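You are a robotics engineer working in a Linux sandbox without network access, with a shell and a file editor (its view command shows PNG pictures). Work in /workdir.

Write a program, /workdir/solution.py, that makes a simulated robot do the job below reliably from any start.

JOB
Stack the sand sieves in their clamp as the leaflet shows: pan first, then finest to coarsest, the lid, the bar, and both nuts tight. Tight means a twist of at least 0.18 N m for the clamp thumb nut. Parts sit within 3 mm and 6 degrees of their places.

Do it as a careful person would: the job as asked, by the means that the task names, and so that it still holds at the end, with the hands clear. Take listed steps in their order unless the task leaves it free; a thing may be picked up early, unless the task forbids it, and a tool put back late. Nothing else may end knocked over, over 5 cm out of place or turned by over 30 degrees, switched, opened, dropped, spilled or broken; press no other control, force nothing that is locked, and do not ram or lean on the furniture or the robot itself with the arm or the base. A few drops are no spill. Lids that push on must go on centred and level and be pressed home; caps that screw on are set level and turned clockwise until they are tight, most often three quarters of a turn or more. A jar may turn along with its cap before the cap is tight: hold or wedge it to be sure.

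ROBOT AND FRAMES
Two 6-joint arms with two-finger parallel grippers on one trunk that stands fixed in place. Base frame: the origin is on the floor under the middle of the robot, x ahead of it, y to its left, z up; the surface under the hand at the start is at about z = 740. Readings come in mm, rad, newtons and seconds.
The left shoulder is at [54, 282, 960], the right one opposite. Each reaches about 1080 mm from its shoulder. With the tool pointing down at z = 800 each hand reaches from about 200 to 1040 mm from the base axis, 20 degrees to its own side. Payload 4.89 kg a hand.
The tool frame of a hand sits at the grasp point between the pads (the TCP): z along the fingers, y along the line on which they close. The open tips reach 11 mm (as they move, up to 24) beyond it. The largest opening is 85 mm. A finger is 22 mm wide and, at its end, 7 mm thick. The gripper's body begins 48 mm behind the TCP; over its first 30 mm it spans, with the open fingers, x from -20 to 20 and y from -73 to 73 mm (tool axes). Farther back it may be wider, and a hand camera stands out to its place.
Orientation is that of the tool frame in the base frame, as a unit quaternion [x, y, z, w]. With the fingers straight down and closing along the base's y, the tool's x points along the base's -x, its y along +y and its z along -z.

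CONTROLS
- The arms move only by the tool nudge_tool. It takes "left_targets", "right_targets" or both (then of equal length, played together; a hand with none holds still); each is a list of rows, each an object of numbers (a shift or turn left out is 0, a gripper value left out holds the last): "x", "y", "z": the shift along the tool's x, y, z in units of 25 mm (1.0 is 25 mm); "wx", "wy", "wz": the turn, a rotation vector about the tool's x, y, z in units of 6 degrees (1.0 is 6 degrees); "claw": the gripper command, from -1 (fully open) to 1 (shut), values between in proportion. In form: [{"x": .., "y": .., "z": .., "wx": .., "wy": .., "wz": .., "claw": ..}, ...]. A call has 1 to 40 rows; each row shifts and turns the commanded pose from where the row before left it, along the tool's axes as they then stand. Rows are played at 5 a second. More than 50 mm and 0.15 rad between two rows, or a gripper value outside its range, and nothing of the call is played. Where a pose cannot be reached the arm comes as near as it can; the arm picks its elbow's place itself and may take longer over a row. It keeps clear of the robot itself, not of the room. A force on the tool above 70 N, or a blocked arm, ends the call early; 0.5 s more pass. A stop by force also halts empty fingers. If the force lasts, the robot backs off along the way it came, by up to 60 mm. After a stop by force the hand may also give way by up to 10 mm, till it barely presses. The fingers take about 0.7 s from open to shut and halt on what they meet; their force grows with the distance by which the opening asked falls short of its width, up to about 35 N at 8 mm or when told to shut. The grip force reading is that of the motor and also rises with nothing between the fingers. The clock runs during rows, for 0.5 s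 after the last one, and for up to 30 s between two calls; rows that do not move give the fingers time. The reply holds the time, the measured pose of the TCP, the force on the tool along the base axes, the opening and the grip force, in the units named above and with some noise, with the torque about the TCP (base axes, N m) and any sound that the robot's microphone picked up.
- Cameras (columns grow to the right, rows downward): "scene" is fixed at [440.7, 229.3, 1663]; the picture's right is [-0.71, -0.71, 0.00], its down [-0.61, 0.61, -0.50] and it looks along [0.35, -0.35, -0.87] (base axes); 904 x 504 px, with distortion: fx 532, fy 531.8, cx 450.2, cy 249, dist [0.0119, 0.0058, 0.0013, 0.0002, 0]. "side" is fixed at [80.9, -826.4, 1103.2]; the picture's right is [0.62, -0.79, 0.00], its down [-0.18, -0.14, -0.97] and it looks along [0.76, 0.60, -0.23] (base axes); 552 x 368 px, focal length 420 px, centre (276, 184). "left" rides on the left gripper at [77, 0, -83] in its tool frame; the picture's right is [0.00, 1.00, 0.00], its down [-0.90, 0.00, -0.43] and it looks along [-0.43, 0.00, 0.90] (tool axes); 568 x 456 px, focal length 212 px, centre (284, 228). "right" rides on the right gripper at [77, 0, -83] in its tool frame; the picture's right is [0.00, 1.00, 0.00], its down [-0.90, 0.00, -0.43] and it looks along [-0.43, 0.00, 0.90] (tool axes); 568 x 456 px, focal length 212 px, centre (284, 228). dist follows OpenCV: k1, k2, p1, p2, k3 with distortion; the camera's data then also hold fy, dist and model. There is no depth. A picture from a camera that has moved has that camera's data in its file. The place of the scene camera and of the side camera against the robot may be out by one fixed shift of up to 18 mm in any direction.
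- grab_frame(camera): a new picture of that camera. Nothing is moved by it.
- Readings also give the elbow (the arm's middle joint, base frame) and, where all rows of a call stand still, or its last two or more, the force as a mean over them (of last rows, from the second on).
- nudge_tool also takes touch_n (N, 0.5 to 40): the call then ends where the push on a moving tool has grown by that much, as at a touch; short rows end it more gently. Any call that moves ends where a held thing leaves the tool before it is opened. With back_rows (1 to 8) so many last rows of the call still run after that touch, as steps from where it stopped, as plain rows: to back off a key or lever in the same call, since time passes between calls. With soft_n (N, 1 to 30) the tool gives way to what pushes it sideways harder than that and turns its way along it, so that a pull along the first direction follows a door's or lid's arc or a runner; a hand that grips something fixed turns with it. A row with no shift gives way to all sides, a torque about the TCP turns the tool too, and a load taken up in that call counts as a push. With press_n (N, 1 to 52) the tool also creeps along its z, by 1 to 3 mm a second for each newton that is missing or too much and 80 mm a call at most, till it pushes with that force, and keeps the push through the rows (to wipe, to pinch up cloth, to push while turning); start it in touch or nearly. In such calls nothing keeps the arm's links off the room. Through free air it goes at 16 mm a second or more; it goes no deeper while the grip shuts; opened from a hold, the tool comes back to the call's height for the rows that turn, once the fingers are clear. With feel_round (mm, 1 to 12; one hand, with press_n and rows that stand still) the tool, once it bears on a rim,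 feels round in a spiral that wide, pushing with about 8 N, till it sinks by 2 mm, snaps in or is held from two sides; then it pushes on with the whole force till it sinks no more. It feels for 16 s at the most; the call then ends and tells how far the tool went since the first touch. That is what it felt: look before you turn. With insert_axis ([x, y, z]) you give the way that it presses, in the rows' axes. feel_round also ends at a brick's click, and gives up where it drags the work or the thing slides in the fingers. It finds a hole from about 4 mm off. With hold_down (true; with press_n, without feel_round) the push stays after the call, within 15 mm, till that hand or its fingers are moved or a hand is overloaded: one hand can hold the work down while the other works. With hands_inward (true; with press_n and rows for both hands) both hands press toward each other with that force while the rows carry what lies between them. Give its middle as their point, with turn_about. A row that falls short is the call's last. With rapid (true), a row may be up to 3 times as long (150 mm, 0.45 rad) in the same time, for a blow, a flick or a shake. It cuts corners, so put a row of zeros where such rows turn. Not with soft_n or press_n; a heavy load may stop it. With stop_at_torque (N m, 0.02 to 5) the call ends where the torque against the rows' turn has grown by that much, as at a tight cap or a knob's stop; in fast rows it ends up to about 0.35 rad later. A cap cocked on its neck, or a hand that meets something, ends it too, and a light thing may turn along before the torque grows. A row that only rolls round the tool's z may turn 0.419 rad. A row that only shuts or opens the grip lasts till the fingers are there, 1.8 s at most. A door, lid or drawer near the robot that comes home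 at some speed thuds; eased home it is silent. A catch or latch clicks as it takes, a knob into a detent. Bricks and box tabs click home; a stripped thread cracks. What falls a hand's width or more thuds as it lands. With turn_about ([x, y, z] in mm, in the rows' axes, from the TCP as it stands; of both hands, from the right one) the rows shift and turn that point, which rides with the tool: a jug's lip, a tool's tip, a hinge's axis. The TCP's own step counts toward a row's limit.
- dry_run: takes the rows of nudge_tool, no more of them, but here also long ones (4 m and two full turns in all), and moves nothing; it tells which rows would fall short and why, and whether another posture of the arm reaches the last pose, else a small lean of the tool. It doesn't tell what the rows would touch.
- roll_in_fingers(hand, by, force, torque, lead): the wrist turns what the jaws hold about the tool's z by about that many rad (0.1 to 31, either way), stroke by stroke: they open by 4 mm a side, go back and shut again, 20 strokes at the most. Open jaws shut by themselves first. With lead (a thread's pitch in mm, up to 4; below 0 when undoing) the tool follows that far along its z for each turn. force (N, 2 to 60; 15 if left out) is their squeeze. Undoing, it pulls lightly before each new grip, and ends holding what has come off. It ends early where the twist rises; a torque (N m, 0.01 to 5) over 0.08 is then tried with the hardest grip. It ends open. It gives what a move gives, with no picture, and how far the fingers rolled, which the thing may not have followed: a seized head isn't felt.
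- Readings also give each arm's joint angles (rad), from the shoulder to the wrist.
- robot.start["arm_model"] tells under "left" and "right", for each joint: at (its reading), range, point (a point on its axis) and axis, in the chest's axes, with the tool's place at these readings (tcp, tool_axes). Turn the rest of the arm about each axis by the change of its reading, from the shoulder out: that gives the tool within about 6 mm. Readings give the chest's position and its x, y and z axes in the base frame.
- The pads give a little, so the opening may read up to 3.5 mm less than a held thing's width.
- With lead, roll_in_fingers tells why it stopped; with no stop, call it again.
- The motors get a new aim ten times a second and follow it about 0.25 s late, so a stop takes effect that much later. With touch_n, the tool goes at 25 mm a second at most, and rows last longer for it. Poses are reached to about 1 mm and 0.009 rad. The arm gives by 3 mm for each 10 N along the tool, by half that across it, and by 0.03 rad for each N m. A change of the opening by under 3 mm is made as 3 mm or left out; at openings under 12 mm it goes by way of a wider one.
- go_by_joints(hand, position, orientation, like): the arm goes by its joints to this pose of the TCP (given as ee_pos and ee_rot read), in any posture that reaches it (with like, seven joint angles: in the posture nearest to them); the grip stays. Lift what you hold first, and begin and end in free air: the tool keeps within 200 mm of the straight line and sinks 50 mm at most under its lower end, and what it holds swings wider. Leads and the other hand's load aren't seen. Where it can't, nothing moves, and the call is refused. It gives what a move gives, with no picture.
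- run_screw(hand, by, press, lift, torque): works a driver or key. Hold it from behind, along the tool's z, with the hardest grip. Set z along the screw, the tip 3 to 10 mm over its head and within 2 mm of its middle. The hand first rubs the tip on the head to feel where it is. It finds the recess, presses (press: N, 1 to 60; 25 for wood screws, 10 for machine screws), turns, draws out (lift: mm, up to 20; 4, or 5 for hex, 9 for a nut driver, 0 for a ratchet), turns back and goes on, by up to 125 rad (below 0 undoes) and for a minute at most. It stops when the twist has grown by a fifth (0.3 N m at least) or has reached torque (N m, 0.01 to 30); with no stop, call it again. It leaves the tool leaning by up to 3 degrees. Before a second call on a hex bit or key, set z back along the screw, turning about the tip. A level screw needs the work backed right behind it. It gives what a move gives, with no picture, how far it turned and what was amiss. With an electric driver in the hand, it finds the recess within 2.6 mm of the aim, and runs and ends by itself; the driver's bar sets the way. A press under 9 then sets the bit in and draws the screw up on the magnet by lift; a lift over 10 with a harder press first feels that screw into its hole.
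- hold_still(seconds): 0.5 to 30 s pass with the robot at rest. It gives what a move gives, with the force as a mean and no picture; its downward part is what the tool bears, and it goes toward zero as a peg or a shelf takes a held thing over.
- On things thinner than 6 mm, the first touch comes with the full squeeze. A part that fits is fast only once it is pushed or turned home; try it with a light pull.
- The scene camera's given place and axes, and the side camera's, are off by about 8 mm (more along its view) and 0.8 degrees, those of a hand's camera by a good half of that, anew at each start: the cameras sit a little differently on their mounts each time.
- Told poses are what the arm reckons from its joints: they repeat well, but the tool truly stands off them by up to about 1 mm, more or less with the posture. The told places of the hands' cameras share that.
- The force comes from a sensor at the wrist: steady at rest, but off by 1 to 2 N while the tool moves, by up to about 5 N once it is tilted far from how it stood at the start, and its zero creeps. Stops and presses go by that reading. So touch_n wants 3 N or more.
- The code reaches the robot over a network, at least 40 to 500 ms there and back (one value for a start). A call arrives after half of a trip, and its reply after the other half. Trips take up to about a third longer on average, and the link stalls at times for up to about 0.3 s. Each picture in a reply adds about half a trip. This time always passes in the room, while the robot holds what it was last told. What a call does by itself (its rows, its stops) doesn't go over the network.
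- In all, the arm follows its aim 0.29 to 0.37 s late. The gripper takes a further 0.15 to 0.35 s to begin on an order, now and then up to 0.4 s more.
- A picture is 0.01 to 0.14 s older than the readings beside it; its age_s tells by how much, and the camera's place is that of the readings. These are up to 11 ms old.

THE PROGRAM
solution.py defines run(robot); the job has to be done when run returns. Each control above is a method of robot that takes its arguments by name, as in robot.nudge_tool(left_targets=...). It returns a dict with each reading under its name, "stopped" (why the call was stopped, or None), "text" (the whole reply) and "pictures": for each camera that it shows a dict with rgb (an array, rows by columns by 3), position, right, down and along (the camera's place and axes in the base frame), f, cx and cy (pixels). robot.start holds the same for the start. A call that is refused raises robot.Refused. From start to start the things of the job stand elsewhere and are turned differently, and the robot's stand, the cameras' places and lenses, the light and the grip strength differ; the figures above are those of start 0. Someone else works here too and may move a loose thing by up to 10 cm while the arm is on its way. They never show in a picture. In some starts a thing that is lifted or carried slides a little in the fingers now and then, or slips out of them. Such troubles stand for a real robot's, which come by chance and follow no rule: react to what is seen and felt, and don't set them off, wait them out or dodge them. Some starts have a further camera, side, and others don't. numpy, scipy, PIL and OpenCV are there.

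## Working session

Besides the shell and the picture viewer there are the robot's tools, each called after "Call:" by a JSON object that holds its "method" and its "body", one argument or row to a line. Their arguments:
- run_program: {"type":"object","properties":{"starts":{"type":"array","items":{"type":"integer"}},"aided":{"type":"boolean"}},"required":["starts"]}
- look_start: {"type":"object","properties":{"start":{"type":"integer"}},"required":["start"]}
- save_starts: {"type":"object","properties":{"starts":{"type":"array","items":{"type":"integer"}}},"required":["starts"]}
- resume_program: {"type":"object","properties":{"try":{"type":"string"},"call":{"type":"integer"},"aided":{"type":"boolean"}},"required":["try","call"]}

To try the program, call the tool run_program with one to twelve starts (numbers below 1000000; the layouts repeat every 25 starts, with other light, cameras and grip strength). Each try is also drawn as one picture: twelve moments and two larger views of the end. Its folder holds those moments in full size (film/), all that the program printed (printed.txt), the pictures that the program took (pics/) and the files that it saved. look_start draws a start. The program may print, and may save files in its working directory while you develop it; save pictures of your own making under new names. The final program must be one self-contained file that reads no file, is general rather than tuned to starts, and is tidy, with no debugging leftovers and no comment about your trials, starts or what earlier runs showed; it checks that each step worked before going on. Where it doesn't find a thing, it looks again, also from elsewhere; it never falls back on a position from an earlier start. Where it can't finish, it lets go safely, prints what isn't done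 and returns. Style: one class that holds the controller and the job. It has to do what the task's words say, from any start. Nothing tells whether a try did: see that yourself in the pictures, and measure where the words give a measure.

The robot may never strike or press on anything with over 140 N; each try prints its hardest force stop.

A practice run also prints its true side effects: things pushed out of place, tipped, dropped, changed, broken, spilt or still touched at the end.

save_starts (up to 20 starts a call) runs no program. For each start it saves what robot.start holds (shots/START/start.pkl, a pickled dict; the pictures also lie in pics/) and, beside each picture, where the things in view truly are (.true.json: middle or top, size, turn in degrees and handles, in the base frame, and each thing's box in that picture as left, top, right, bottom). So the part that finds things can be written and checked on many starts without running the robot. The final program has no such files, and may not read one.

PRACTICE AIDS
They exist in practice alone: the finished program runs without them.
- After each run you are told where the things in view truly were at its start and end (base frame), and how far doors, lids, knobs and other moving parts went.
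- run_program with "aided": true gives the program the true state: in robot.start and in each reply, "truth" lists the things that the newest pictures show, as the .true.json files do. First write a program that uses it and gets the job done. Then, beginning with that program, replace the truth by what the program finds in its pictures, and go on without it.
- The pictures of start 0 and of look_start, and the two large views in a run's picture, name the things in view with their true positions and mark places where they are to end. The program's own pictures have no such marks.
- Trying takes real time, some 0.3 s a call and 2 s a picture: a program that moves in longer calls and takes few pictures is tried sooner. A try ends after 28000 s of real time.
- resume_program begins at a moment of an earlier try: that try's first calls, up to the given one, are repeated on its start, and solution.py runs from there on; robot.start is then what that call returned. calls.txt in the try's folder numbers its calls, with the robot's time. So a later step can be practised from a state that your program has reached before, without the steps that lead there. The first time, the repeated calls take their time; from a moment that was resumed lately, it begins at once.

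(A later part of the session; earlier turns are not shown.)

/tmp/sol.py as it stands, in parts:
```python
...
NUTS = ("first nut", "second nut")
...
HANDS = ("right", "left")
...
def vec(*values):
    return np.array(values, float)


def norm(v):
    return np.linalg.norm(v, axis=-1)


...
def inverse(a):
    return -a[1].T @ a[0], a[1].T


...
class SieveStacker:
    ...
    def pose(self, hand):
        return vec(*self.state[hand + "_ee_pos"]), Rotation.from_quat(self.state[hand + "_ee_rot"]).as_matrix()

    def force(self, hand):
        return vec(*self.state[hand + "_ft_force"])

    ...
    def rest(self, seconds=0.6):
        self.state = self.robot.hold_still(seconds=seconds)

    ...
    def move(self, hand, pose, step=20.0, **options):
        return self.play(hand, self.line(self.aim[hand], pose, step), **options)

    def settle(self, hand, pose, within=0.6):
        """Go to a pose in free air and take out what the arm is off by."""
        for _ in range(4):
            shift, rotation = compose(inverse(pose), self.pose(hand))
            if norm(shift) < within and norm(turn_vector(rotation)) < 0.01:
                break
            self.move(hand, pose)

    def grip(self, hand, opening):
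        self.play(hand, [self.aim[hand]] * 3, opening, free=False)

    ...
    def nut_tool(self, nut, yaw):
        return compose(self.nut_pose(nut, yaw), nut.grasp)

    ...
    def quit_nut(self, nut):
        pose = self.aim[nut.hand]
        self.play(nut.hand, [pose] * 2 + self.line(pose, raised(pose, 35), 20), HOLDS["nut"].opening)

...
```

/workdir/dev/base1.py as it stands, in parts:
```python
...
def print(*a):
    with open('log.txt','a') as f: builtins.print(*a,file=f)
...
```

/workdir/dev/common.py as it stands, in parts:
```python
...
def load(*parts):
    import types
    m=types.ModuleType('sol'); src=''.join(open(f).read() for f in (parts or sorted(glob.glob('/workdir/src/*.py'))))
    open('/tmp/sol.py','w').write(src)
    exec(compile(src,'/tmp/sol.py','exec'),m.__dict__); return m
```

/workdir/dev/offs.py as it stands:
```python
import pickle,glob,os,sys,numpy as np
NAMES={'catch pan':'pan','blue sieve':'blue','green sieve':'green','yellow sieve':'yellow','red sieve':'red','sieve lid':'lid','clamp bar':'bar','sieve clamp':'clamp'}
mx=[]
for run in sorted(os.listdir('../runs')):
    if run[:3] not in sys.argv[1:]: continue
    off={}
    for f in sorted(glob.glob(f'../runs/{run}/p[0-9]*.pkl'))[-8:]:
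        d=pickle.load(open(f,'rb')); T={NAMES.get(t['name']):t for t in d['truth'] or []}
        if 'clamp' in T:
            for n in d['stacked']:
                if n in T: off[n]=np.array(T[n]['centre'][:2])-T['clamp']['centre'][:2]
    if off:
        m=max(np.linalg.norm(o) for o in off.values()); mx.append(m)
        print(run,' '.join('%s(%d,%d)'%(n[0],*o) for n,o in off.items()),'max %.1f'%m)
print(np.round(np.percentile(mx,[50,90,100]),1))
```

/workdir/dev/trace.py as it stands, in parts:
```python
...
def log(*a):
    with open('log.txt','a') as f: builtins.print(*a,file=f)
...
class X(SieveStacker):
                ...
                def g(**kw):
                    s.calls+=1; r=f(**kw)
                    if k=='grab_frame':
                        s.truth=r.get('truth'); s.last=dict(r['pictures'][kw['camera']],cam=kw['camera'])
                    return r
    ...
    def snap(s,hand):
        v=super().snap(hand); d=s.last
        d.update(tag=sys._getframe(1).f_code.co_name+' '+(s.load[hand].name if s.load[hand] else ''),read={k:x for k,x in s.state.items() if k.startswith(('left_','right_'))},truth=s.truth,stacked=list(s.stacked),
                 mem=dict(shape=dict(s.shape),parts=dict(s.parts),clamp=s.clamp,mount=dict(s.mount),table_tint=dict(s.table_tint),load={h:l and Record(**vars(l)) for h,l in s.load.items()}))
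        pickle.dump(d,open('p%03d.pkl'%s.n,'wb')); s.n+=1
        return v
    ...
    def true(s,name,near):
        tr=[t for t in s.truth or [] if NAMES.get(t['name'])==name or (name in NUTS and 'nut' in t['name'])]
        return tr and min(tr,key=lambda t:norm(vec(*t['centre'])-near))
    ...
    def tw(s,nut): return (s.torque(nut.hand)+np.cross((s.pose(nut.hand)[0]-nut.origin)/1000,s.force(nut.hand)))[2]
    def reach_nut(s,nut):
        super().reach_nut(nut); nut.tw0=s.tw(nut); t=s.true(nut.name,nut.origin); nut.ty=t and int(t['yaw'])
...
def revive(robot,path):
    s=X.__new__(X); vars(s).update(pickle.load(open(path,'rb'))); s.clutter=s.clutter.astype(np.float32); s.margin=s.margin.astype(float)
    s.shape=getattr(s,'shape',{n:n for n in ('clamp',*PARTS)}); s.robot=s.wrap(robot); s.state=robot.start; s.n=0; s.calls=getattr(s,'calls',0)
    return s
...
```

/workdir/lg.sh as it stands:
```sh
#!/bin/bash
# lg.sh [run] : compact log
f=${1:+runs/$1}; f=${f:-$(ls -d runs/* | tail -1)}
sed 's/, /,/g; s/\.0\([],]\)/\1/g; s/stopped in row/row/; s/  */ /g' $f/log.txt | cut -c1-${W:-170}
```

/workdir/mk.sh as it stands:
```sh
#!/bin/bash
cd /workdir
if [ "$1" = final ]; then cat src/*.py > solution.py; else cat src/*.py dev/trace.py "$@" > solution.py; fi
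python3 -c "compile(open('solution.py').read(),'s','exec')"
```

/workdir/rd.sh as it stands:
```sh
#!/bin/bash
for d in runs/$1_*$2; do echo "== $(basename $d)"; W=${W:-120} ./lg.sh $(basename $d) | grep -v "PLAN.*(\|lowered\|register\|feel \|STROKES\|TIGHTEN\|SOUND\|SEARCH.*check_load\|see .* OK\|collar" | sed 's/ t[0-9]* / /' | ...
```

Call:
{"method": "run_program", "body": {
  "starts": [312,313,314,315,316,317,318,319,330,332,337,341],
  "aided": true
}}

```text
start 312: the program ran to its end; ended at 1045 s after 496 calls; force stops 0; side effects: none; picture: runs/039_start312/film.png
truly, at the start (base frame, mm): sieve clamp middle [903.0, -264.0, 841.0], turned 9.0 degrees; catch pan middle [799.0, -509.0, 757.0], turned -18.0 degrees; blue sieve middle [852.0, -59.0, 757.0], turned 141.0 degrees; green sieve middle [762.0, -747.0, 757.0], turned 90.0 degrees; yellow sieve middle [745.0, 110.0, 757.0], turned 143.0 degrees; red sieve middle [966.0, -464.0, 757.0], turned -151.0 degrees; sieve lid middle [701.0, -80.0, 753.0], turned -70.0 degrees; clamp bar middle [778.0, -415.0, 757.0], turned -2.0 degrees; clamp thumb nut middle [871.0, 116.0, 747.0], turned 105.0 degrees; clamp thumb nut middle [762.0, -609.0, 747.0], turned 82.0 degrees
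truly, at the end (base frame, mm): sieve clamp middle [903.0, -264.0, 841.0], turned 9.0 degrees; catch pan middle [902.0, -263.0, 769.0], turned -1.0 degrees; blue sieve middle [903.0, -264.0, 796.0], turned 129.0 degrees; green sieve middle [902.0, -263.0, 823.0], turned 123.0 degrees; yellow sieve middle [903.0, -264.0, 850.0], turned 114.0 degrees; red sieve middle [903.0, -265.0, 877.0], turned -113.0 degrees; sieve lid middle [903.0, -265.0, 900.0], turned -80.0 degrees; clamp bar middle [904.0, -264.0, 914.0], turned 9.0 degrees; clamp thumb nut middle [976.0, -253.0, 938.0], turned -3.0 degrees; clamp thumb nut middle [830.0, -275.0, 938.0], turned 25.0 degrees
The sieves are stacked, and both nuts held against a twist of 0.22 N m.

start 313: the program ran to its end; ended at 1038 s after 538 calls; force stops 0; side effects: none; picture: runs/039_start313/film.png
truly, at the start (base frame, mm): sieve clamp middle [907.0, -184.0, 841.0], turned -128.0 degrees; catch pan middle [738.0, -378.0, 757.0], turned -85.0 degrees; blue sieve middle [886.0, 50.0, 757.0], turned -165.0 degrees; green sieve middle [745.0, -569.0, 757.0], turned 82.0 degrees; yellow sieve middle [789.0, 193.0, 757.0], turned 6.0 degrees; red sieve middle [985.0, -391.0, 757.0], turned 163.0 degrees; sieve lid middle [694.0, 42.0, 753.0], turned 5.0 degrees; clamp bar middle [742.0, -140.0, 757.0], turned -84.0 degrees; clamp thumb nut middle [999.0, 198.0, 747.0], turned -134.0 degrees; clamp thumb nut middle [899.0, -623.0, 747.0], turned -150.0 degrees
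truly, at the end (base frame, mm): sieve clamp middle [907.0, -184.0, 841.0], turned -128.0 degrees; catch pan middle [906.0, -184.0, 769.0], turned -44.0 degrees; blue sieve middle [906.0, -184.0, 796.0], turned 160.0 degrees; green sieve middle [906.0, -184.0, 823.0], turned 138.0 degrees; yellow sieve middle [907.0, -184.0, 850.0], turned -39.0 degrees; red sieve middle [907.0, -184.0, 877.0], turned 174.0 degrees; sieve lid middle [907.0, -184.0, 900.0], turned -15.0 degrees; clamp bar middle [906.0, -185.0, 914.0], turned -128.0 degrees; clamp thumb nut middle [953.0, -126.0, 938.0], turned 137.0 degrees; clamp thumb nut middle [861.0, -242.0, 938.0], turned 158.0 degrees
The sieves are stacked, and both nuts held against a twist of 0.22 N m.

start 314: the program ran to its end; ended at 1010 s after 426 calls; force stops 0; side effects: none; picture: runs/039_start314/film.png
truly, at the start (base frame, mm): sieve clamp middle [815.0, -250.0, 841.0], turned -90.0 degrees; catch pan middle [698.0, -493.0, 757.0], turned -61.0 degrees; blue sieve middle [831.0, -69.0, 757.0], turned -87.0 degrees; green sieve middle [700.0, -649.0, 757.0], turned 162.0 degrees; yellow sieve middle [662.0, 189.0, 757.0], turned 35.0 degrees; red sieve middle [857.0, -463.0, 757.0], turned -177.0 degrees; sieve lid middle [657.0, 10.0, 753.0], turned 160.0 degrees; clamp bar middle [673.0, -389.0, 757.0], turned 176.0 degrees; clamp thumb nut middle [843.0, 126.0, 747.0], turned 68.0 degrees; clamp thumb nut middle [688.0, -306.0, 747.0], turned -167.0 degrees
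truly, at the end (base frame, mm): sieve clamp middle [815.0, -250.0, 841.0], turned -90.0 degrees; catch pan middle [814.0, -250.0, 769.0], turned -26.0 degrees; blue sieve middle [815.0, -250.0, 796.0], turned -11.0 degrees; green sieve middle [814.0, -251.0, 823.0], turned -79.0 degrees; yellow sieve middle [814.0, -250.0, 850.0], turned -61.0 degrees; red sieve middle [814.0, -250.0, 877.0], turned -122.0 degrees; sieve lid middle [815.0, -251.0, 900.0], turned 170.0 degrees; clamp bar middle [815.0, -251.0, 914.0], turned -90.0 degrees; clamp thumb nut middle [815.0, -324.0, 938.0], turned -52.0 degrees; clamp thumb nut middle [815.0, -176.0, 938.0], turned 168.0 degrees
The sieves are stacked, and both nuts held against a twist of 0.22 N m.

start 315: the program ran to its end; ended at 1026 s after 496 calls; force stops 0; side effects: none; picture: runs/039_start315/film.png
truly, at the start (base frame, mm): sieve clamp middle [824.0, -169.0, 841.0], turned -96.0 degrees; catch pan middle [716.0, -373.0, 757.0], turned -74.0 degrees; blue sieve middle [930.0, 92.0, 757.0], turned -173.0 degrees; green sieve middle [838.0, -545.0, 757.0], turned 37.0 degrees; yellow sieve middle [734.0, 291.0, 757.0], turned -31.0 degrees; red sieve middle [997.0, -358.0, 757.0], turned 93.0 degrees; sieve lid middle [770.0, 112.0, 753.0], turned 46.0 degrees; clamp bar middle [698.0, -130.0, 757.0], turned -94.0 degrees; clamp thumb nut middle [886.0, 259.0, 747.0], turned -38.0 degrees; clamp thumb nut middle [878.0, -378.0, 747.0], turned 86.0 degrees
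truly, at the end (base frame, mm): sieve clamp middle [824.0, -169.0, 841.0], turned -96.0 degrees; catch pan middle [823.0, -169.0, 769.0], turned 5.0 degrees; blue sieve middle [824.0, -169.0, 796.0], turned 141.0 degrees; green sieve middle [823.0, -169.0, 823.0], turned 131.0 degrees; yellow sieve middle [823.0, -168.0, 850.0], turned -61.0 degrees; red sieve middle [823.0, -169.0, 877.0], turned 108.0 degrees; sieve lid middle [823.0, -169.0, 900.0], turned 47.0 degrees; clamp bar middle [823.0, -169.0, 914.0], turned 84.0 degrees; clamp thumb nut middle [832.0, -95.0, 938.0], turned -147.0 degrees; clamp thumb nut middle [816.0, -242.0, 938.0], turned 41.0 degrees
The sieves are stacked, and both nuts held against a twist of 0.22 N m.

start 316: the program ran to its end; ended at 1140 s after 518 calls; force stops 0; side effects: none; picture: runs/039_start316/film.png
truly, at the start (base frame, mm): sieve clamp middle [913.0, -143.0, 841.0], turned 86.0 degrees; catch pan middle [707.0, -370.0, 757.0], turned -12.0 degrees; blue sieve middle [950.0, 57.0, 757.0], turned -90.0 degrees; green sieve middle [950.0, -554.0, 757.0], turned -88.0 degrees; yellow sieve middle [750.0, 283.0, 757.0], turned -14.0 degrees; red sieve middle [898.0, -365.0, 757.0], turned -13.0 degrees; sieve lid middle [746.0, 58.0, 753.0], turned 148.0 degrees; clamp bar middle [742.0, -133.0, 757.0], turned -101.0 degrees; clamp thumb nut middle [881.0, 190.0, 747.0], turned -142.0 degrees; clamp thumb nut middle [820.0, -518.0, 747.0], turned -21.0 degrees
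truly, at the end (base frame, mm): sieve clamp middle [913.0, -144.0, 841.0], turned 86.0 degrees; catch pan middle [913.0, -143.0, 769.0], turned 58.0 degrees; blue sieve middle [912.0, -143.0, 796.0], turned -96.0 degrees; green sieve middle [912.0, -143.0, 823.0], turned -1.0 degrees; yellow sieve middle [913.0, -143.0, 850.0], turned -49.0 degrees; red sieve middle [913.0, -143.0, 877.0], turned -68.0 degrees; sieve lid middle [913.0, -143.0, 900.0], turned 158.0 degrees; clamp bar middle [912.0, -143.0, 914.0], turned -94.0 degrees; clamp thumb nut middle [918.0, -70.0, 938.0], turned 127.0 degrees; clamp thumb nut middle [908.0, -217.0, 938.0], turned -64.0 degrees
The sieves are stacked, and both nuts held against a twist of 0.22 N m.

start 317: the program ran to its end; ended at 986 s after 528 calls; force stops 0; side effects: none; picture: runs/039_start317/film.png
truly, at the start (base frame, mm): sieve clamp middle [897.0, -119.0, 841.0], turned 63.0 degrees; catch pan middle [669.0, -407.0, 757.0], turned 70.0 degrees; blue sieve middle [830.0, 70.0, 757.0], turned -90.0 degrees; green sieve middle [873.0, -538.0, 757.0], turned 54.0 degrees; yellow sieve middle [694.0, 269.0, 757.0], turned -19.0 degrees; red sieve middle [821.0, -337.0, 757.0], turned -63.0 degrees; sieve lid middle [917.0, 213.0, 753.0], turned 156.0 degrees; clamp bar middle [700.0, 21.0, 757.0], turned 114.0 degrees; clamp thumb nut middle [930.0, 45.0, 747.0], turned -65.0 degrees; clamp thumb nut middle [652.0, -161.0, 747.0], turned 113.0 degrees
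truly, at the end (base frame, mm): sieve clamp middle [896.0, -119.0, 841.0], turned 63.0 degrees; catch pan middle [897.0, -118.0, 769.0], turned 121.0 degrees; blue sieve middle [897.0, -119.0, 796.0], turned -69.0 degrees; green sieve middle [896.0, -118.0, 823.0], turned 119.0 degrees; yellow sieve middle [896.0, -118.0, 850.0], turned -38.0 degrees; red sieve middle [896.0, -119.0, 877.0], turned 28.0 degrees; sieve lid middle [897.0, -119.0, 900.0], turned 126.0 degrees; clamp bar middle [896.0, -119.0, 914.0], turned 63.0 degrees; clamp thumb nut middle [930.0, -53.0, 938.0], turned -148.0 degrees; clamp thumb nut middle [863.0, -184.0, 938.0], turned 41.0 degrees
The sieves are stacked, and both nuts held against a twist of 0.22 N m.

start 318: the program ran to its end; ended at 1007 s after 488 calls; force stops 0; side effects: none; picture: runs/039_start318/film.png
truly, at the start (base frame, mm): sieve clamp middle [887.0, -342.0, 841.0], turned 4.0 degrees; catch pan middle [676.0, -486.0, 757.0], turned 36.0 degrees; blue sieve middle [797.0, -92.0, 757.0], turned -72.0 degrees; green sieve middle [698.0, -729.0, 757.0], turned 143.0 degrees; yellow sieve middle [955.0, 57.0, 757.0], turned 72.0 degrees; red sieve middle [916.0, -575.0, 757.0], turned 161.0 degrees; sieve lid middle [623.0, -72.0, 753.0], turned -57.0 degrees; clamp bar middle [730.0, -297.0, 757.0], turned -77.0 degrees; clamp thumb nut middle [937.0, -200.0, 747.0], turned -136.0 degrees; clamp thumb nut middle [779.0, -604.0, 747.0], turned -34.0 degrees
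truly, at the end (base frame, mm): sieve clamp middle [887.0, -342.0, 841.0], turned 5.0 degrees; catch pan middle [887.0, -342.0, 769.0], turned 56.0 degrees; blue sieve middle [888.0, -342.0, 796.0], turned -71.0 degrees; green sieve middle [889.0, -342.0, 823.0], turned 172.0 degrees; yellow sieve middle [889.0, -342.0, 850.0], turned 51.0 degrees; red sieve middle [890.0, -342.0, 877.0], turned 176.0 degrees; sieve lid middle [890.0, -342.0, 900.0], turned -37.0 degrees; clamp bar middle [887.0, -342.0, 914.0], turned -175.0 degrees; clamp thumb nut middle [961.0, -336.0, 938.0], turned 126.0 degrees; clamp thumb nut middle [813.0, -348.0, 938.0], turned -92.0 degrees
The sieves are stacked, and both nuts held against a twist of 0.22 N m.

start 319: the program ran to its end; ended at 1152 s after 512 calls; force stops 0; side effects: none; picture: runs/039_start319/film.png
truly, at the start (base frame, mm): sieve clamp middle [920.0, -239.0, 841.0], turned 76.0 degrees; catch pan middle [702.0, -484.0, 757.0], turned 123.0 degrees; blue sieve middle [886.0, -15.0, 757.0], turned -62.0 degrees; green sieve middle [764.0, -699.0, 757.0], turned 163.0 degrees; yellow sieve middle [724.0, 108.0, 757.0], turned -149.0 degrees; red sieve middle [866.0, -436.0, 757.0], turned 96.0 degrees; sieve lid middle [725.0, -77.0, 753.0], turned 142.0 degrees; clamp bar middle [742.0, -271.0, 757.0], turned 97.0 degrees; clamp thumb nut middle [885.0, 120.0, 747.0], turned -83.0 degrees; clamp thumb nut middle [817.0, -576.0, 747.0], turned 169.0 degrees
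truly, at the end (base frame, mm): sieve clamp middle [920.0, -239.0, 841.0], turned 75.0 degrees; catch pan middle [919.0, -240.0, 769.0], turned -152.0 degrees; blue sieve middle [919.0, -239.0, 796.0], turned -67.0 degrees; green sieve middle [920.0, -239.0, 823.0], turned -96.0 degrees; yellow sieve middle [920.0, -239.0, 850.0], turned -107.0 degrees; red sieve middle [919.0, -240.0, 877.0], turned 143.0 degrees; sieve lid middle [919.0, -240.0, 900.0], turned 157.0 degrees; clamp bar middle [919.0, -239.0, 914.0], turned -104.0 degrees; clamp thumb nut middle [938.0, -168.0, 938.0], turned -172.0 degrees; clamp thumb nut middle [901.0, -311.0, 938.0], turned 141.0 degrees
The sieves are stacked, and both nuts held against a twist of 0.22 N m.

start 330: the program ran to its end; ended at 1252 s after 640 calls; force stops 0; side effects: none; picture: runs/039_start330/film.png
truly, at the start (base frame, mm): sieve clamp middle [856.0, -112.0, 841.0], turned 80.0 degrees; catch pan middle [782.0, -339.0, 757.0], turned -104.0 degrees; blue sieve middle [709.0, 246.0, 757.0], turned 137.0 degrees; green sieve middle [784.0, -593.0, 757.0], turned 102.0 degrees; yellow sieve middle [934.0, 248.0, 757.0], turned -48.0 degrees; red sieve middle [975.0, -337.0, 757.0], turned -16.0 degrees; sieve lid middle [751.0, 86.0, 753.0], turned -69.0 degrees; clamp bar middle [665.0, -137.0, 757.0], turned 104.0 degrees; clamp thumb nut middle [623.0, 4.0, 747.0], turned 146.0 degrees; clamp thumb nut middle [674.0, -358.0, 747.0], turned -85.0 degrees
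truly, at the end (base frame, mm): sieve clamp middle [856.0, -111.0, 841.0], turned 80.0 degrees; catch pan middle [856.0, -111.0, 769.0], turned -21.0 degrees; blue sieve middle [856.0, -111.0, 796.0], turned 148.0 degrees; green sieve middle [856.0, -111.0, 823.0], turned -138.0 degrees; yellow sieve middle [856.0, -111.0, 850.0], turned -110.0 degrees; red sieve middle [856.0, -110.0, 877.0], turned -38.0 degrees; sieve lid middle [856.0, -111.0, 900.0], turned -59.0 degrees; clamp bar middle [856.0, -111.0, 914.0], turned 80.0 degrees; clamp thumb nut middle [869.0, -38.0, 938.0], turned -90.0 degrees; clamp thumb nut middle [843.0, -184.0, 938.0], turned -140.0 degrees
The sieves are stacked, and both nuts held against a twist of 0.22 N m.

start 332: the program ran to its end; ended at 944 s after 495 calls; force stops 0; side effects: none; picture: runs/039_start332/film.png
truly, at the start (base frame, mm): sieve clamp middle [887.0, -148.0, 841.0], turned 2.0 degrees; catch pan middle [721.0, -322.0, 757.0], turned 99.0 degrees; blue sieve middle [999.0, 85.0, 757.0], turned -83.0 degrees; green sieve middle [745.0, -529.0, 757.0], turned -157.0 degrees; yellow sieve middle [838.0, 250.0, 757.0], turned 122.0 degrees; red sieve middle [941.0, -329.0, 757.0], turned -94.0 degrees; sieve lid middle [752.0, 8.0, 753.0], turned 87.0 degrees; clamp bar middle [697.0, -154.0, 757.0], turned -122.0 degrees; clamp thumb nut middle [874.0, 18.0, 747.0], turned -159.0 degrees; clamp thumb nut middle [895.0, -585.0, 747.0], turned 130.0 degrees
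truly, at the end (base frame, mm): sieve clamp middle [887.0, -148.0, 841.0], turned 2.0 degrees; catch pan middle [886.0, -148.0, 769.0], turned 108.0 degrees; blue sieve middle [886.0, -149.0, 796.0], turned -110.0 degrees; green sieve middle [886.0, -149.0, 823.0], turned -119.0 degrees; yellow sieve middle [886.0, -149.0, 850.0], turned 23.0 degrees; red sieve middle [886.0, -149.0, 877.0], turned -119.0 degrees; sieve lid middle [886.0, -148.0, 900.0], turned 81.0 degrees; clamp bar middle [886.0, -149.0, 914.0], turned -178.0 degrees; clamp thumb nut middle [961.0, -146.0, 938.0], turned 139.0 degrees; clamp thumb nut middle [813.0, -150.0, 938.0], turned 90.0 degrees
The sieves are stacked, and both nuts held against a twist of 0.22 N m.

start 337: the program ran to its end; ended at 1023 s after 476 calls; force stops 0; side effects: none; picture: runs/039_start337/film.png
truly, at the start (base frame, mm): sieve clamp middle [903.0, -264.0, 841.0], turned 9.0 degrees; catch pan middle [799.0, -509.0, 757.0], turned -18.0 degrees; blue sieve middle [852.0, -59.0, 757.0], turned 141.0 degrees; green sieve middle [761.0, -747.0, 757.0], turned 90.0 degrees; yellow sieve middle [745.0, 109.0, 757.0], turned 143.0 degrees; red sieve middle [966.0, -464.0, 757.0], turned -151.0 degrees; sieve lid middle [701.0, -81.0, 753.0], turned -70.0 degrees; clamp bar middle [778.0, -416.0, 757.0], turned -2.0 degrees; clamp thumb nut middle [871.0, 116.0, 747.0], turned 105.0 degrees; clamp thumb nut middle [762.0, -609.0, 747.0], turned 82.0 degrees
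truly, at the end (base frame, mm): sieve clamp middle [903.0, -264.0, 841.0], turned 9.0 degrees; catch pan middle [903.0, -264.0, 769.0], turned 0.0 degrees; blue sieve middle [903.0, -263.0, 796.0], turned 127.0 degrees; green sieve middle [902.0, -263.0, 823.0], turned 121.0 degrees; yellow sieve middle [903.0, -264.0, 850.0], turned 114.0 degrees; red sieve middle [903.0, -264.0, 877.0], turned -118.0 degrees; sieve lid middle [903.0, -263.0, 900.0], turned -85.0 degrees; clamp bar middle [903.0, -263.0, 914.0], turned 9.0 degrees; clamp thumb nut middle [976.0, -253.0, 938.0], turned -2.0 degrees; clamp thumb nut middle [830.0, -275.0, 938.0], turned 65.0 degrees
The sieves are stacked, and both nuts held against a twist of 0.22 N m.

start 341: the program ran to its end; ended at 1197 s after 525 calls; force stops 0; side effects: none; picture: runs/039_start341/film.png
truly, at the start (base frame, mm): sieve clamp middle [913.0, -143.0, 841.0], turned 86.0 degrees; catch pan middle [707.0, -370.0, 757.0], turned -12.0 degrees; blue sieve middle [950.0, 57.0, 757.0], turned -90.0 degrees; green sieve middle [950.0, -554.0, 757.0], turned -88.0 degrees; yellow sieve middle [750.0, 283.0, 757.0], turned -14.0 degrees; red sieve middle [898.0, -365.0, 757.0], turned -13.0 degrees; sieve lid middle [746.0, 58.0, 753.0], turned 148.0 degrees; clamp bar middle [742.0, -133.0, 757.0], turned -101.0 degrees; clamp thumb nut middle [881.0, 190.0, 747.0], turned -142.0 degrees; clamp thumb nut middle [820.0, -518.0, 747.0], turned -21.0 degrees
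truly, at the end (base frame, mm): sieve clamp middle [913.0, -144.0, 841.0], turned 86.0 degrees; catch pan middle [913.0, -144.0, 769.0], turned 61.0 degrees; blue sieve middle [914.0, -144.0, 796.0], turned -93.0 degrees; green sieve middle [913.0, -144.0, 823.0], turned -2.0 degrees; yellow sieve middle [912.0, -143.0, 850.0], turned -61.0 degrees; red sieve middle [912.0, -144.0, 877.0], turned 18.0 degrees; sieve lid middle [913.0, -144.0, 900.0], turned 158.0 degrees; clamp bar middle [913.0, -144.0, 914.0], turned -94.0 degrees; clamp thumb nut middle [918.0, -70.0, 938.0], turned 135.0 degrees; clamp thumb nut middle [907.0, -217.0, 938.0], turned -74.0 degrees
The sieves are stacked, and both nuts held against a twist of 0.22 N m.
```

```bash
cd /workdir && W=200 H=7 ./rd.sh 039 | grep -v "sight_part.*NO\|SEARCH.*take" | cut -c1-175; cd dev; python3 offs.py 039 | awk '{print $NF}' | tr '\n' ' '
```

```text
== 039_start312
[186 p49] STOP travel row 4 (right hand): the held thing left the tool; the commanded pose is now the measured one F [-0.9,0.3,-0.6] gap 0.0
[194 p52] found [701,-81,740] err [1,-1,0] tilt 0/0
[488 p88] stroke fir 116 of 110 -> 2394 h-0.0 F [-5,-11,-1] 27.3 None
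[496 p88] END 9 -(4,4,y-108) -(-2,15,y-153) 1(42,-27,y112) 1(41,-34,y68) 1(28,-24,y28) 0(17,-16,y8) 1101s
== 039_start313
[538 p86] END 9 -(1,2,y25) -(-9,-0,y-27) 6(21,-30,y-114) 1(-3,-21,y-168) 6(26,-19,y159) 9(14,-19,y144) 1059s
== 039_start314
[121 p37] found [747,166,740] err [-0,-2,0] tilt 0/0
[426 p87] END 9 -(4,4,y-172) -(10,15,y11) 6(30,-15,y48) 1(22,-29,y-127) 7(31,-30,y-51) 7(32,-24,y174) 1074s
== 039_start315
[496 p94] END 9 -(2,4,y69) -(9,14,y-132) 0(16,-13,y-67) 0(9,-11,y88) 1(6,-13,y-146) 5(17,-19,y47) 1029s
== 039_start316
[518 p82] END 9 -(15,11,y-20) -(17,14,y127) 1(43,-20,y-157) 2(20,-15,y-12) 1(43,-18,y128) 10(30,-18,y-56) 1168s
== 039_start317
[528 p83] END 9 -(3,9,y83) -(2,9,y-104) 1(37,-19,y-58) 7(29,-31,y116) 1(45,-17,y-146) 1(45,-36,y47) 1094s
== 039_start318
[117 p34] STOP rise row 4 (left hand): the held thing left the tool; the commanded pose is now the measured one F [-1,0.4,-1.4] gap 0.0
[125 p37] found [955,57,740] err [0,1,0] tilt 0/0
[183 p51] held take red d [1.1,1,-3.4] 0 err [2,1,-1] tilt 0/0
[233 p61] held nest lid d [-2.5,-0.6,0.8] 2 err [-3,2,0] tilt 2/0
[488 p91] END 9 -(3,4,y131) -(5,8,y-39) 1(43,-29,y-9) 2(12,-25,y180) 1(40,-26,y-91) 10(27,-22,y134) 1070s
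== 039_start319
[125 p37] found [790,52,740] err [-0,1,0] tilt 0/0
[259 p70] ASIDE install
[512 p93] END 9 -(7,3,y51) -(5,12,y-23) 17(34,-22,y-87) 0(26,-18,y-163) 18(40,-14,y-171) 0(-2,-10,y147) 1182s
== 039_start330
[281 p75] STOP travel row 5 (right hand): the held thing left the tool; the commanded pose is now the measured one F [0.3,-1,0.5] gap 0.0
[314 p90] found [718,-106,740]
[327 p93] TURNOVER
[344 p95] site None
[354 p98] TURNOVER
[371 p100] site ([701,-101,740],90)
[640 p123] END 9 -(6,4,y71) -(10,21,y82) 14(30,-23,y-67) 11(19,-19,y-57) 16(38,-19,y-139) 16(20,-14,y-85) 1225s
== 039_start332
[66 p22] held bring blue d [3.7,-0.1,-0.7] 4 err [0,-1,-1] tilt 4/5
[495 p84] END 9 -(1,4,y-62) -(-4,7,y-35) 0(0,-10,y158) 1(-5,-20,y-175) 1(4,-9,y91) 7(2,-20,y144) 1018s
== 039_start337
[476 p84] END 9 -(11,4,y-156) -(11,13,y-101) 1(25,-5,y62) 3(19,-27,y119) 0(18,-5,y-1) 9(28,-28,y72) 1080s
== 039_start341
[124 p34] STOP rise row 4 (right hand): the held thing left the tool; the commanded pose is now the measured one F [-0.7,0.4,-0.8] gap 0.0
[132 p37] found [750,281,740] err [-0,0,0] tilt 0/0
[525 p87] END 9 -(9,5,y128) -(21,8,y-60) 1(34,-18,y-13) 5(19,-18,y167) 1(29,-15,y-74) 11(30,-16,y141) 1245s
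1.4 1.4 1.4 1.4 1.4 1.4 3.2 1.4 1.0 1.4 1.4 1.0 3.2] 
```

```bash
cd /workdir && ls runs/039_start332/state_* | tr '\n' ' '; tail -3 runs/039_start332/calls.txt; grep STROKES runs/039_start332/log.txt; cat > dev/x8.py <<'E'

def run(robot):
    import glob
    f=max(glob.glob('/workdir/runs/039_start332/state_*.pkl'),key=lambda f:int(f.split('_')[-1][:-4]))
    s=revive(robot,f); s.aim={k:s.pose(k) for k in HANDS}
    try:
      for n in NUTS[::-1]:
        nut=s.nuts[n]; nut.turned=2400; s.reach_nut(nut); h=nut.hand; s.settle(h,s.nut_tool(nut,nut.first_yaw)); s.move(h,s.nut_tool(nut,nut.first_yaw-20)); s.rest(.5); t0=s.tw(nut); s.grip(h,0)
        pivot,axes=inverse(nut.grasp); out=['grip %.0f'%s.state[h+'_grip_force'],'y0',nut.ty,'%.2f'%(s.tw(nut)-t0)]
        for a in (3,3,6,12,-3,-3,-6,-12,-20,3,3,6,12,20):
            c=int(abs(a)/3); row=dict(zip(("wx","wy","wz"),(-axes[:,2]*a/c/6).tolist()))
            s.state=s.robot.nudge_tool(**{h+'_targets':[row]*c},turn_about=pivot.tolist()); t1=s.tw(nut)-t0; F=norm(s.force(h)); s.rest(.5); t2=s.tw(nut)-t0
            s.snap(h); out.append('%d:%.2f,%.2f,F%.0f,y%d'%(a,t1,t2,F,s.true(n,nut.origin)['yaw']))
        s.aim[h]=s.pose(h); s.quit_nut(nut); print(*out)
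    except Exception: print(traceback.format_exc())
E
./mk.sh dev/x8.py; grep "centre\|register" runs/039_start318/log.txt | cut -c1-200
```

```text
runs/039_start332/state_130.pkl runs/039_start332/state_161.pkl runs/039_start332/state_194.pkl runs/039_start332/state_228.pkl runs/039_start332/state_252.pkl runs/039_start332/state_26.pkl runs/039_start332/state_276.pkl runs/039_start332/state_364.pkl runs/039_start332/state_391.pkl runs/039_start332/state_434.pkl runs/039_start332/state_52.pkl runs/039_start332/state_81.pkl 493 938.7 s nudge_tool
494 940.6 s nudge_tool
495 944.2 s nudge_tool
[276 t408 p69] STROKES first nut right lean 30 70.0 110.0
[391 t657 p77] STROKES second nut right lean 0 100.0 180.0
[26 t47 p11] register pan(677,-484)0.56 gre(699,-728)0.94 blu(797,-91)0.87 red(917,-574)0.83 fir(938,-198)0.98 fir(779,-603)0.93 bar(731,-296)0.98 lid(623,-71)0.96 yel(956,59)0.56 cla(888,-341)0.88
[49 t93 p17]    lowered-centre pan [-0.3, -0.2] [-0.3, -0.2] F [0.8, 1.1, 1.2]
[79 t140 p24]    lowered-centre blue [-0.6, 0.2] [-0.6, 0.2] F [0.4, 0.5, 0.2]
[105 t183 p31]    lowered-centre green [-0.8, 0.9] [-0.4, -0.2] F [0.2, 1.3, 0.4]
[125 t216 p37] register yel(955,57)0.78 fir(938,-198)0.97 bar(731,-295)0.94 lid(624,-69)0.94 cla(888,-340)0.89
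[170 t294 p47]    lowered-centre yellow [-0.2, 0.2] [-0.2, 0.2] F [0.3, 0.7, 2.0]
[199 t334 p54]    lowered-centre red [-1.1, -0.0] [-0.3, -0.4] F [-0.3, 0.3, 0.1]
[235 t385 p61]    lowered-centre lid [-2.7, -0.5] [0.4, -0.1] F [-2.4, -0.8, -1.2]
```

Call:
{"method": "resume_program", "body": {
  "try": "039_start332",
  "call": 495,
  "aided": true
}}

```text
start 332: the program ran to its end; ended at 1037 s after 102 calls; force stops 0; side effects: none; picture: runs/040_start332/film.png
truly, at the start (base frame, mm): sieve clamp middle [887.0, -148.0, 841.0], turned 2.0 degrees; catch pan middle [721.0, -322.0, 757.0], turned 99.0 degrees; blue sieve middle [999.0, 85.0, 757.0], turned -83.0 degrees; green sieve middle [745.0, -529.0, 757.0], turned -157.0 degrees; yellow sieve middle [838.0, 250.0, 757.0], turned 122.0 degrees; red sieve middle [941.0, -329.0, 757.0], turned -94.0 degrees; sieve lid middle [752.0, 8.0, 753.0], turned 87.0 degrees; clamp bar middle [697.0, -154.0, 757.0], turned -122.0 degrees; clamp thumb nut middle [874.0, 18.0, 747.0], turned -159.0 degrees; clamp thumb nut middle [895.0, -585.0, 747.0], turned 130.0 degrees
truly, at the end (base frame, mm): sieve clamp middle [887.0, -148.0, 841.0], turned 2.0 degrees; catch pan middle [886.0, -148.0, 769.0], turned 108.0 degrees; blue sieve middle [886.0, -149.0, 796.0], turned -110.0 degrees; green sieve middle [886.0, -149.0, 823.0], turned -119.0 degrees; yellow sieve middle [886.0, -149.0, 850.0], turned 23.0 degrees; red sieve middle [886.0, -149.0, 877.0], turned -119.0 degrees; sieve lid middle [886.0, -148.0, 900.0], turned 81.0 degrees; clamp bar middle [886.0, -148.0, 914.0], turned -178.0 degrees; clamp thumb nut middle [961.0, -146.0, 938.0], turned 145.0 degrees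; clamp thumb nut middle [813.0, -150.0, 938.0], turned 104.0 degrees; sieve leaflet middle [1160.0, -264.0, 873.0], turned -86.0 degrees
grip 20 y0 90 -0.04 3:0.15,0.09,F2,y90 3:0.26,0.13,F1,y90 6:0.26,0.17,F1,y89 12:0.15,0.05,F1,y89 -3:-0.16,-0.06,F2,y90 -3:-0.10,-0.06,F1,y90 -6:-0.08,-0.01,F2,y90 -12:-0.26,-0.09,F2,y92 -20:-0.21,-0.07,F2,y112 3:0.25,0.12,F1,y112 3:0.32,0.13,F2,y111 6:0.35,0.17,F2,y106 12:0.21,0.10,F2,y104 20:0.25,0.19,F2,y104
grip 20 y0 139 0.02 3:0.14,0.11,F6,y138 3:0.08,0.04,F8,y138 6:-0.01,-0.05,F5,y138 12:0.08,0.08,F5,y136 -3:-0.10,-0.06,F5,y136 -3:-0.21,-0.14,F4,y137 -6:-0.27,-0.15,F4,y141 -12:-0.20,-0.12,F5,y153 -20:-0.12,-0.05,F4,y172 3:0.23,0.12,F8,y172 3:0.18,0.09,F2,y170 6:0.18,0.08,F5,y164 12:0.19,0.09,F4,y154 20:0.01,-0.03,F4,y145
```

```bash
cd /workdir/dev && cat > turns.py <<'E'
from inh import *
def one(run):
    seq={}; g=[]
    for f in sorted(glob.glob(f'../runs/{run}/p[0-9]*.pkl'))[50:]:
        d=pickle.load(open(f,'rb'))
        if d['tag'].startswith('check_load') and 'nut' in d['tag']: g.append(d['read'][d['cam']+'_grip_force'])
        if d['tag'].startswith('reach_nut'):
            for t in d['truth']:
                if 'nut' in t['name'] and t['centre'][2]>930:
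                    key=next((k for k in seq if norm(vec(*k)-t['centre'])<30),tuple(t['centre'])); q=seq.setdefault(key,[])
                    if not q or q[-1]!=t['yaw']: q.append(t['yaw'])
    lean=[l.split('lean ')[1].split()[0] for l in open(f'../runs/{run}/log.txt') if 'STROKES' in l]
    return np.median(g) if g else 0,run[-3:],lean,[[int((q[0]-y+170)%360-170) for y in q[-4:]] for q in seq.values()]
if __name__=='__main__':
    for r in sorted(Pool(4).map(one,[r for r in sorted(os.listdir('../runs')) if r[:3] in sys.argv[1:]])): print('%.0f'%r[0],*r[1:])
E
python3 turns.py 038 039
```

```text
21 300 ['0', '10'] [[-9, -10, 120, 176], [-148, -8, 87, 89]]
21 332 ['30', '0'] [[-150, -149, -9, 32], [-143, -3, 64, 65]]
21 306 ['0', '20'] [[0, -148, -15, 28], [-121, 19, 59, 60]]
23 311 ['0', '0'] [[0, -146, -9, 29], [-142, -2, 68, 69]]
26 302 ['0', '20'] [[0, -144, -4, 38], [-145, -5, 70, 71]]
28 337 ['0', '30'] [[0, -148, -8, 39], [-129, 13, 76, 77]]
29 330 ['20', '0'] [[0, -123, 16, 44], [-143, -5, 67, 68]]
29 313 ['30', '0'] [[0, -143, -2, 46], [-145, -6, 81, 82]]
30 315 ['0', '0'] [[0, -142, -2, 39], [-144, -8, 71, 72]]
31 303 ['0', '0'] [[0, -143, -3, 45], [-143, -3, 80, 81]]
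31 301 ['0', '20'] [[0, -148, -10, 38], [-131, 9, 78, 79]]
31 310 ['20', '10'] [[0, -150, -11, 41], [-139, 1, 89, 90]]
32 318 ['20', '0'] [[0, -136, 5, 51], [-144, -4, 78, 79]]
33 319 ['0', '20'] [[0, -146, -6, 44], [-144, -6, 78, 79]]
33 309 ['0', '20'] [[0, -149, -12, 40], [0, -112, 30, 87]]
33 341 ['20', '10'] [[0, -107, 26, 52], [-140, 1, 62, 63]]
34 307 ['30', '0'] [[0, -129, 11, 52], [0, -146, -6, 82]]
34 316 ['10', '20'] [[0, -135, 4, 48], [-144, -7, 68, 69]]
35 314 ['0', '0'] [[0, -143, -5, 54], [-145, -5, 94, 95]]
35 308 ['0', '0'] [[0, -146, -7, 51], [-143, -3, 98, 99]]
36 312 ['30', '0'] [[0, -132, 7, 67], [-143, -3, 81, 84]]
37 305 ['0', '20'] [[0, -143, -3, 57], [-156, -10, 78, 80]]
39 317 ['0', '30'] [[-142, -143, -3, 66], [-130, 11, 99, 101]]
39 304 ['0', '0'] [[0, -141, -2, 63], [-141, -1, 92, 94]]
```

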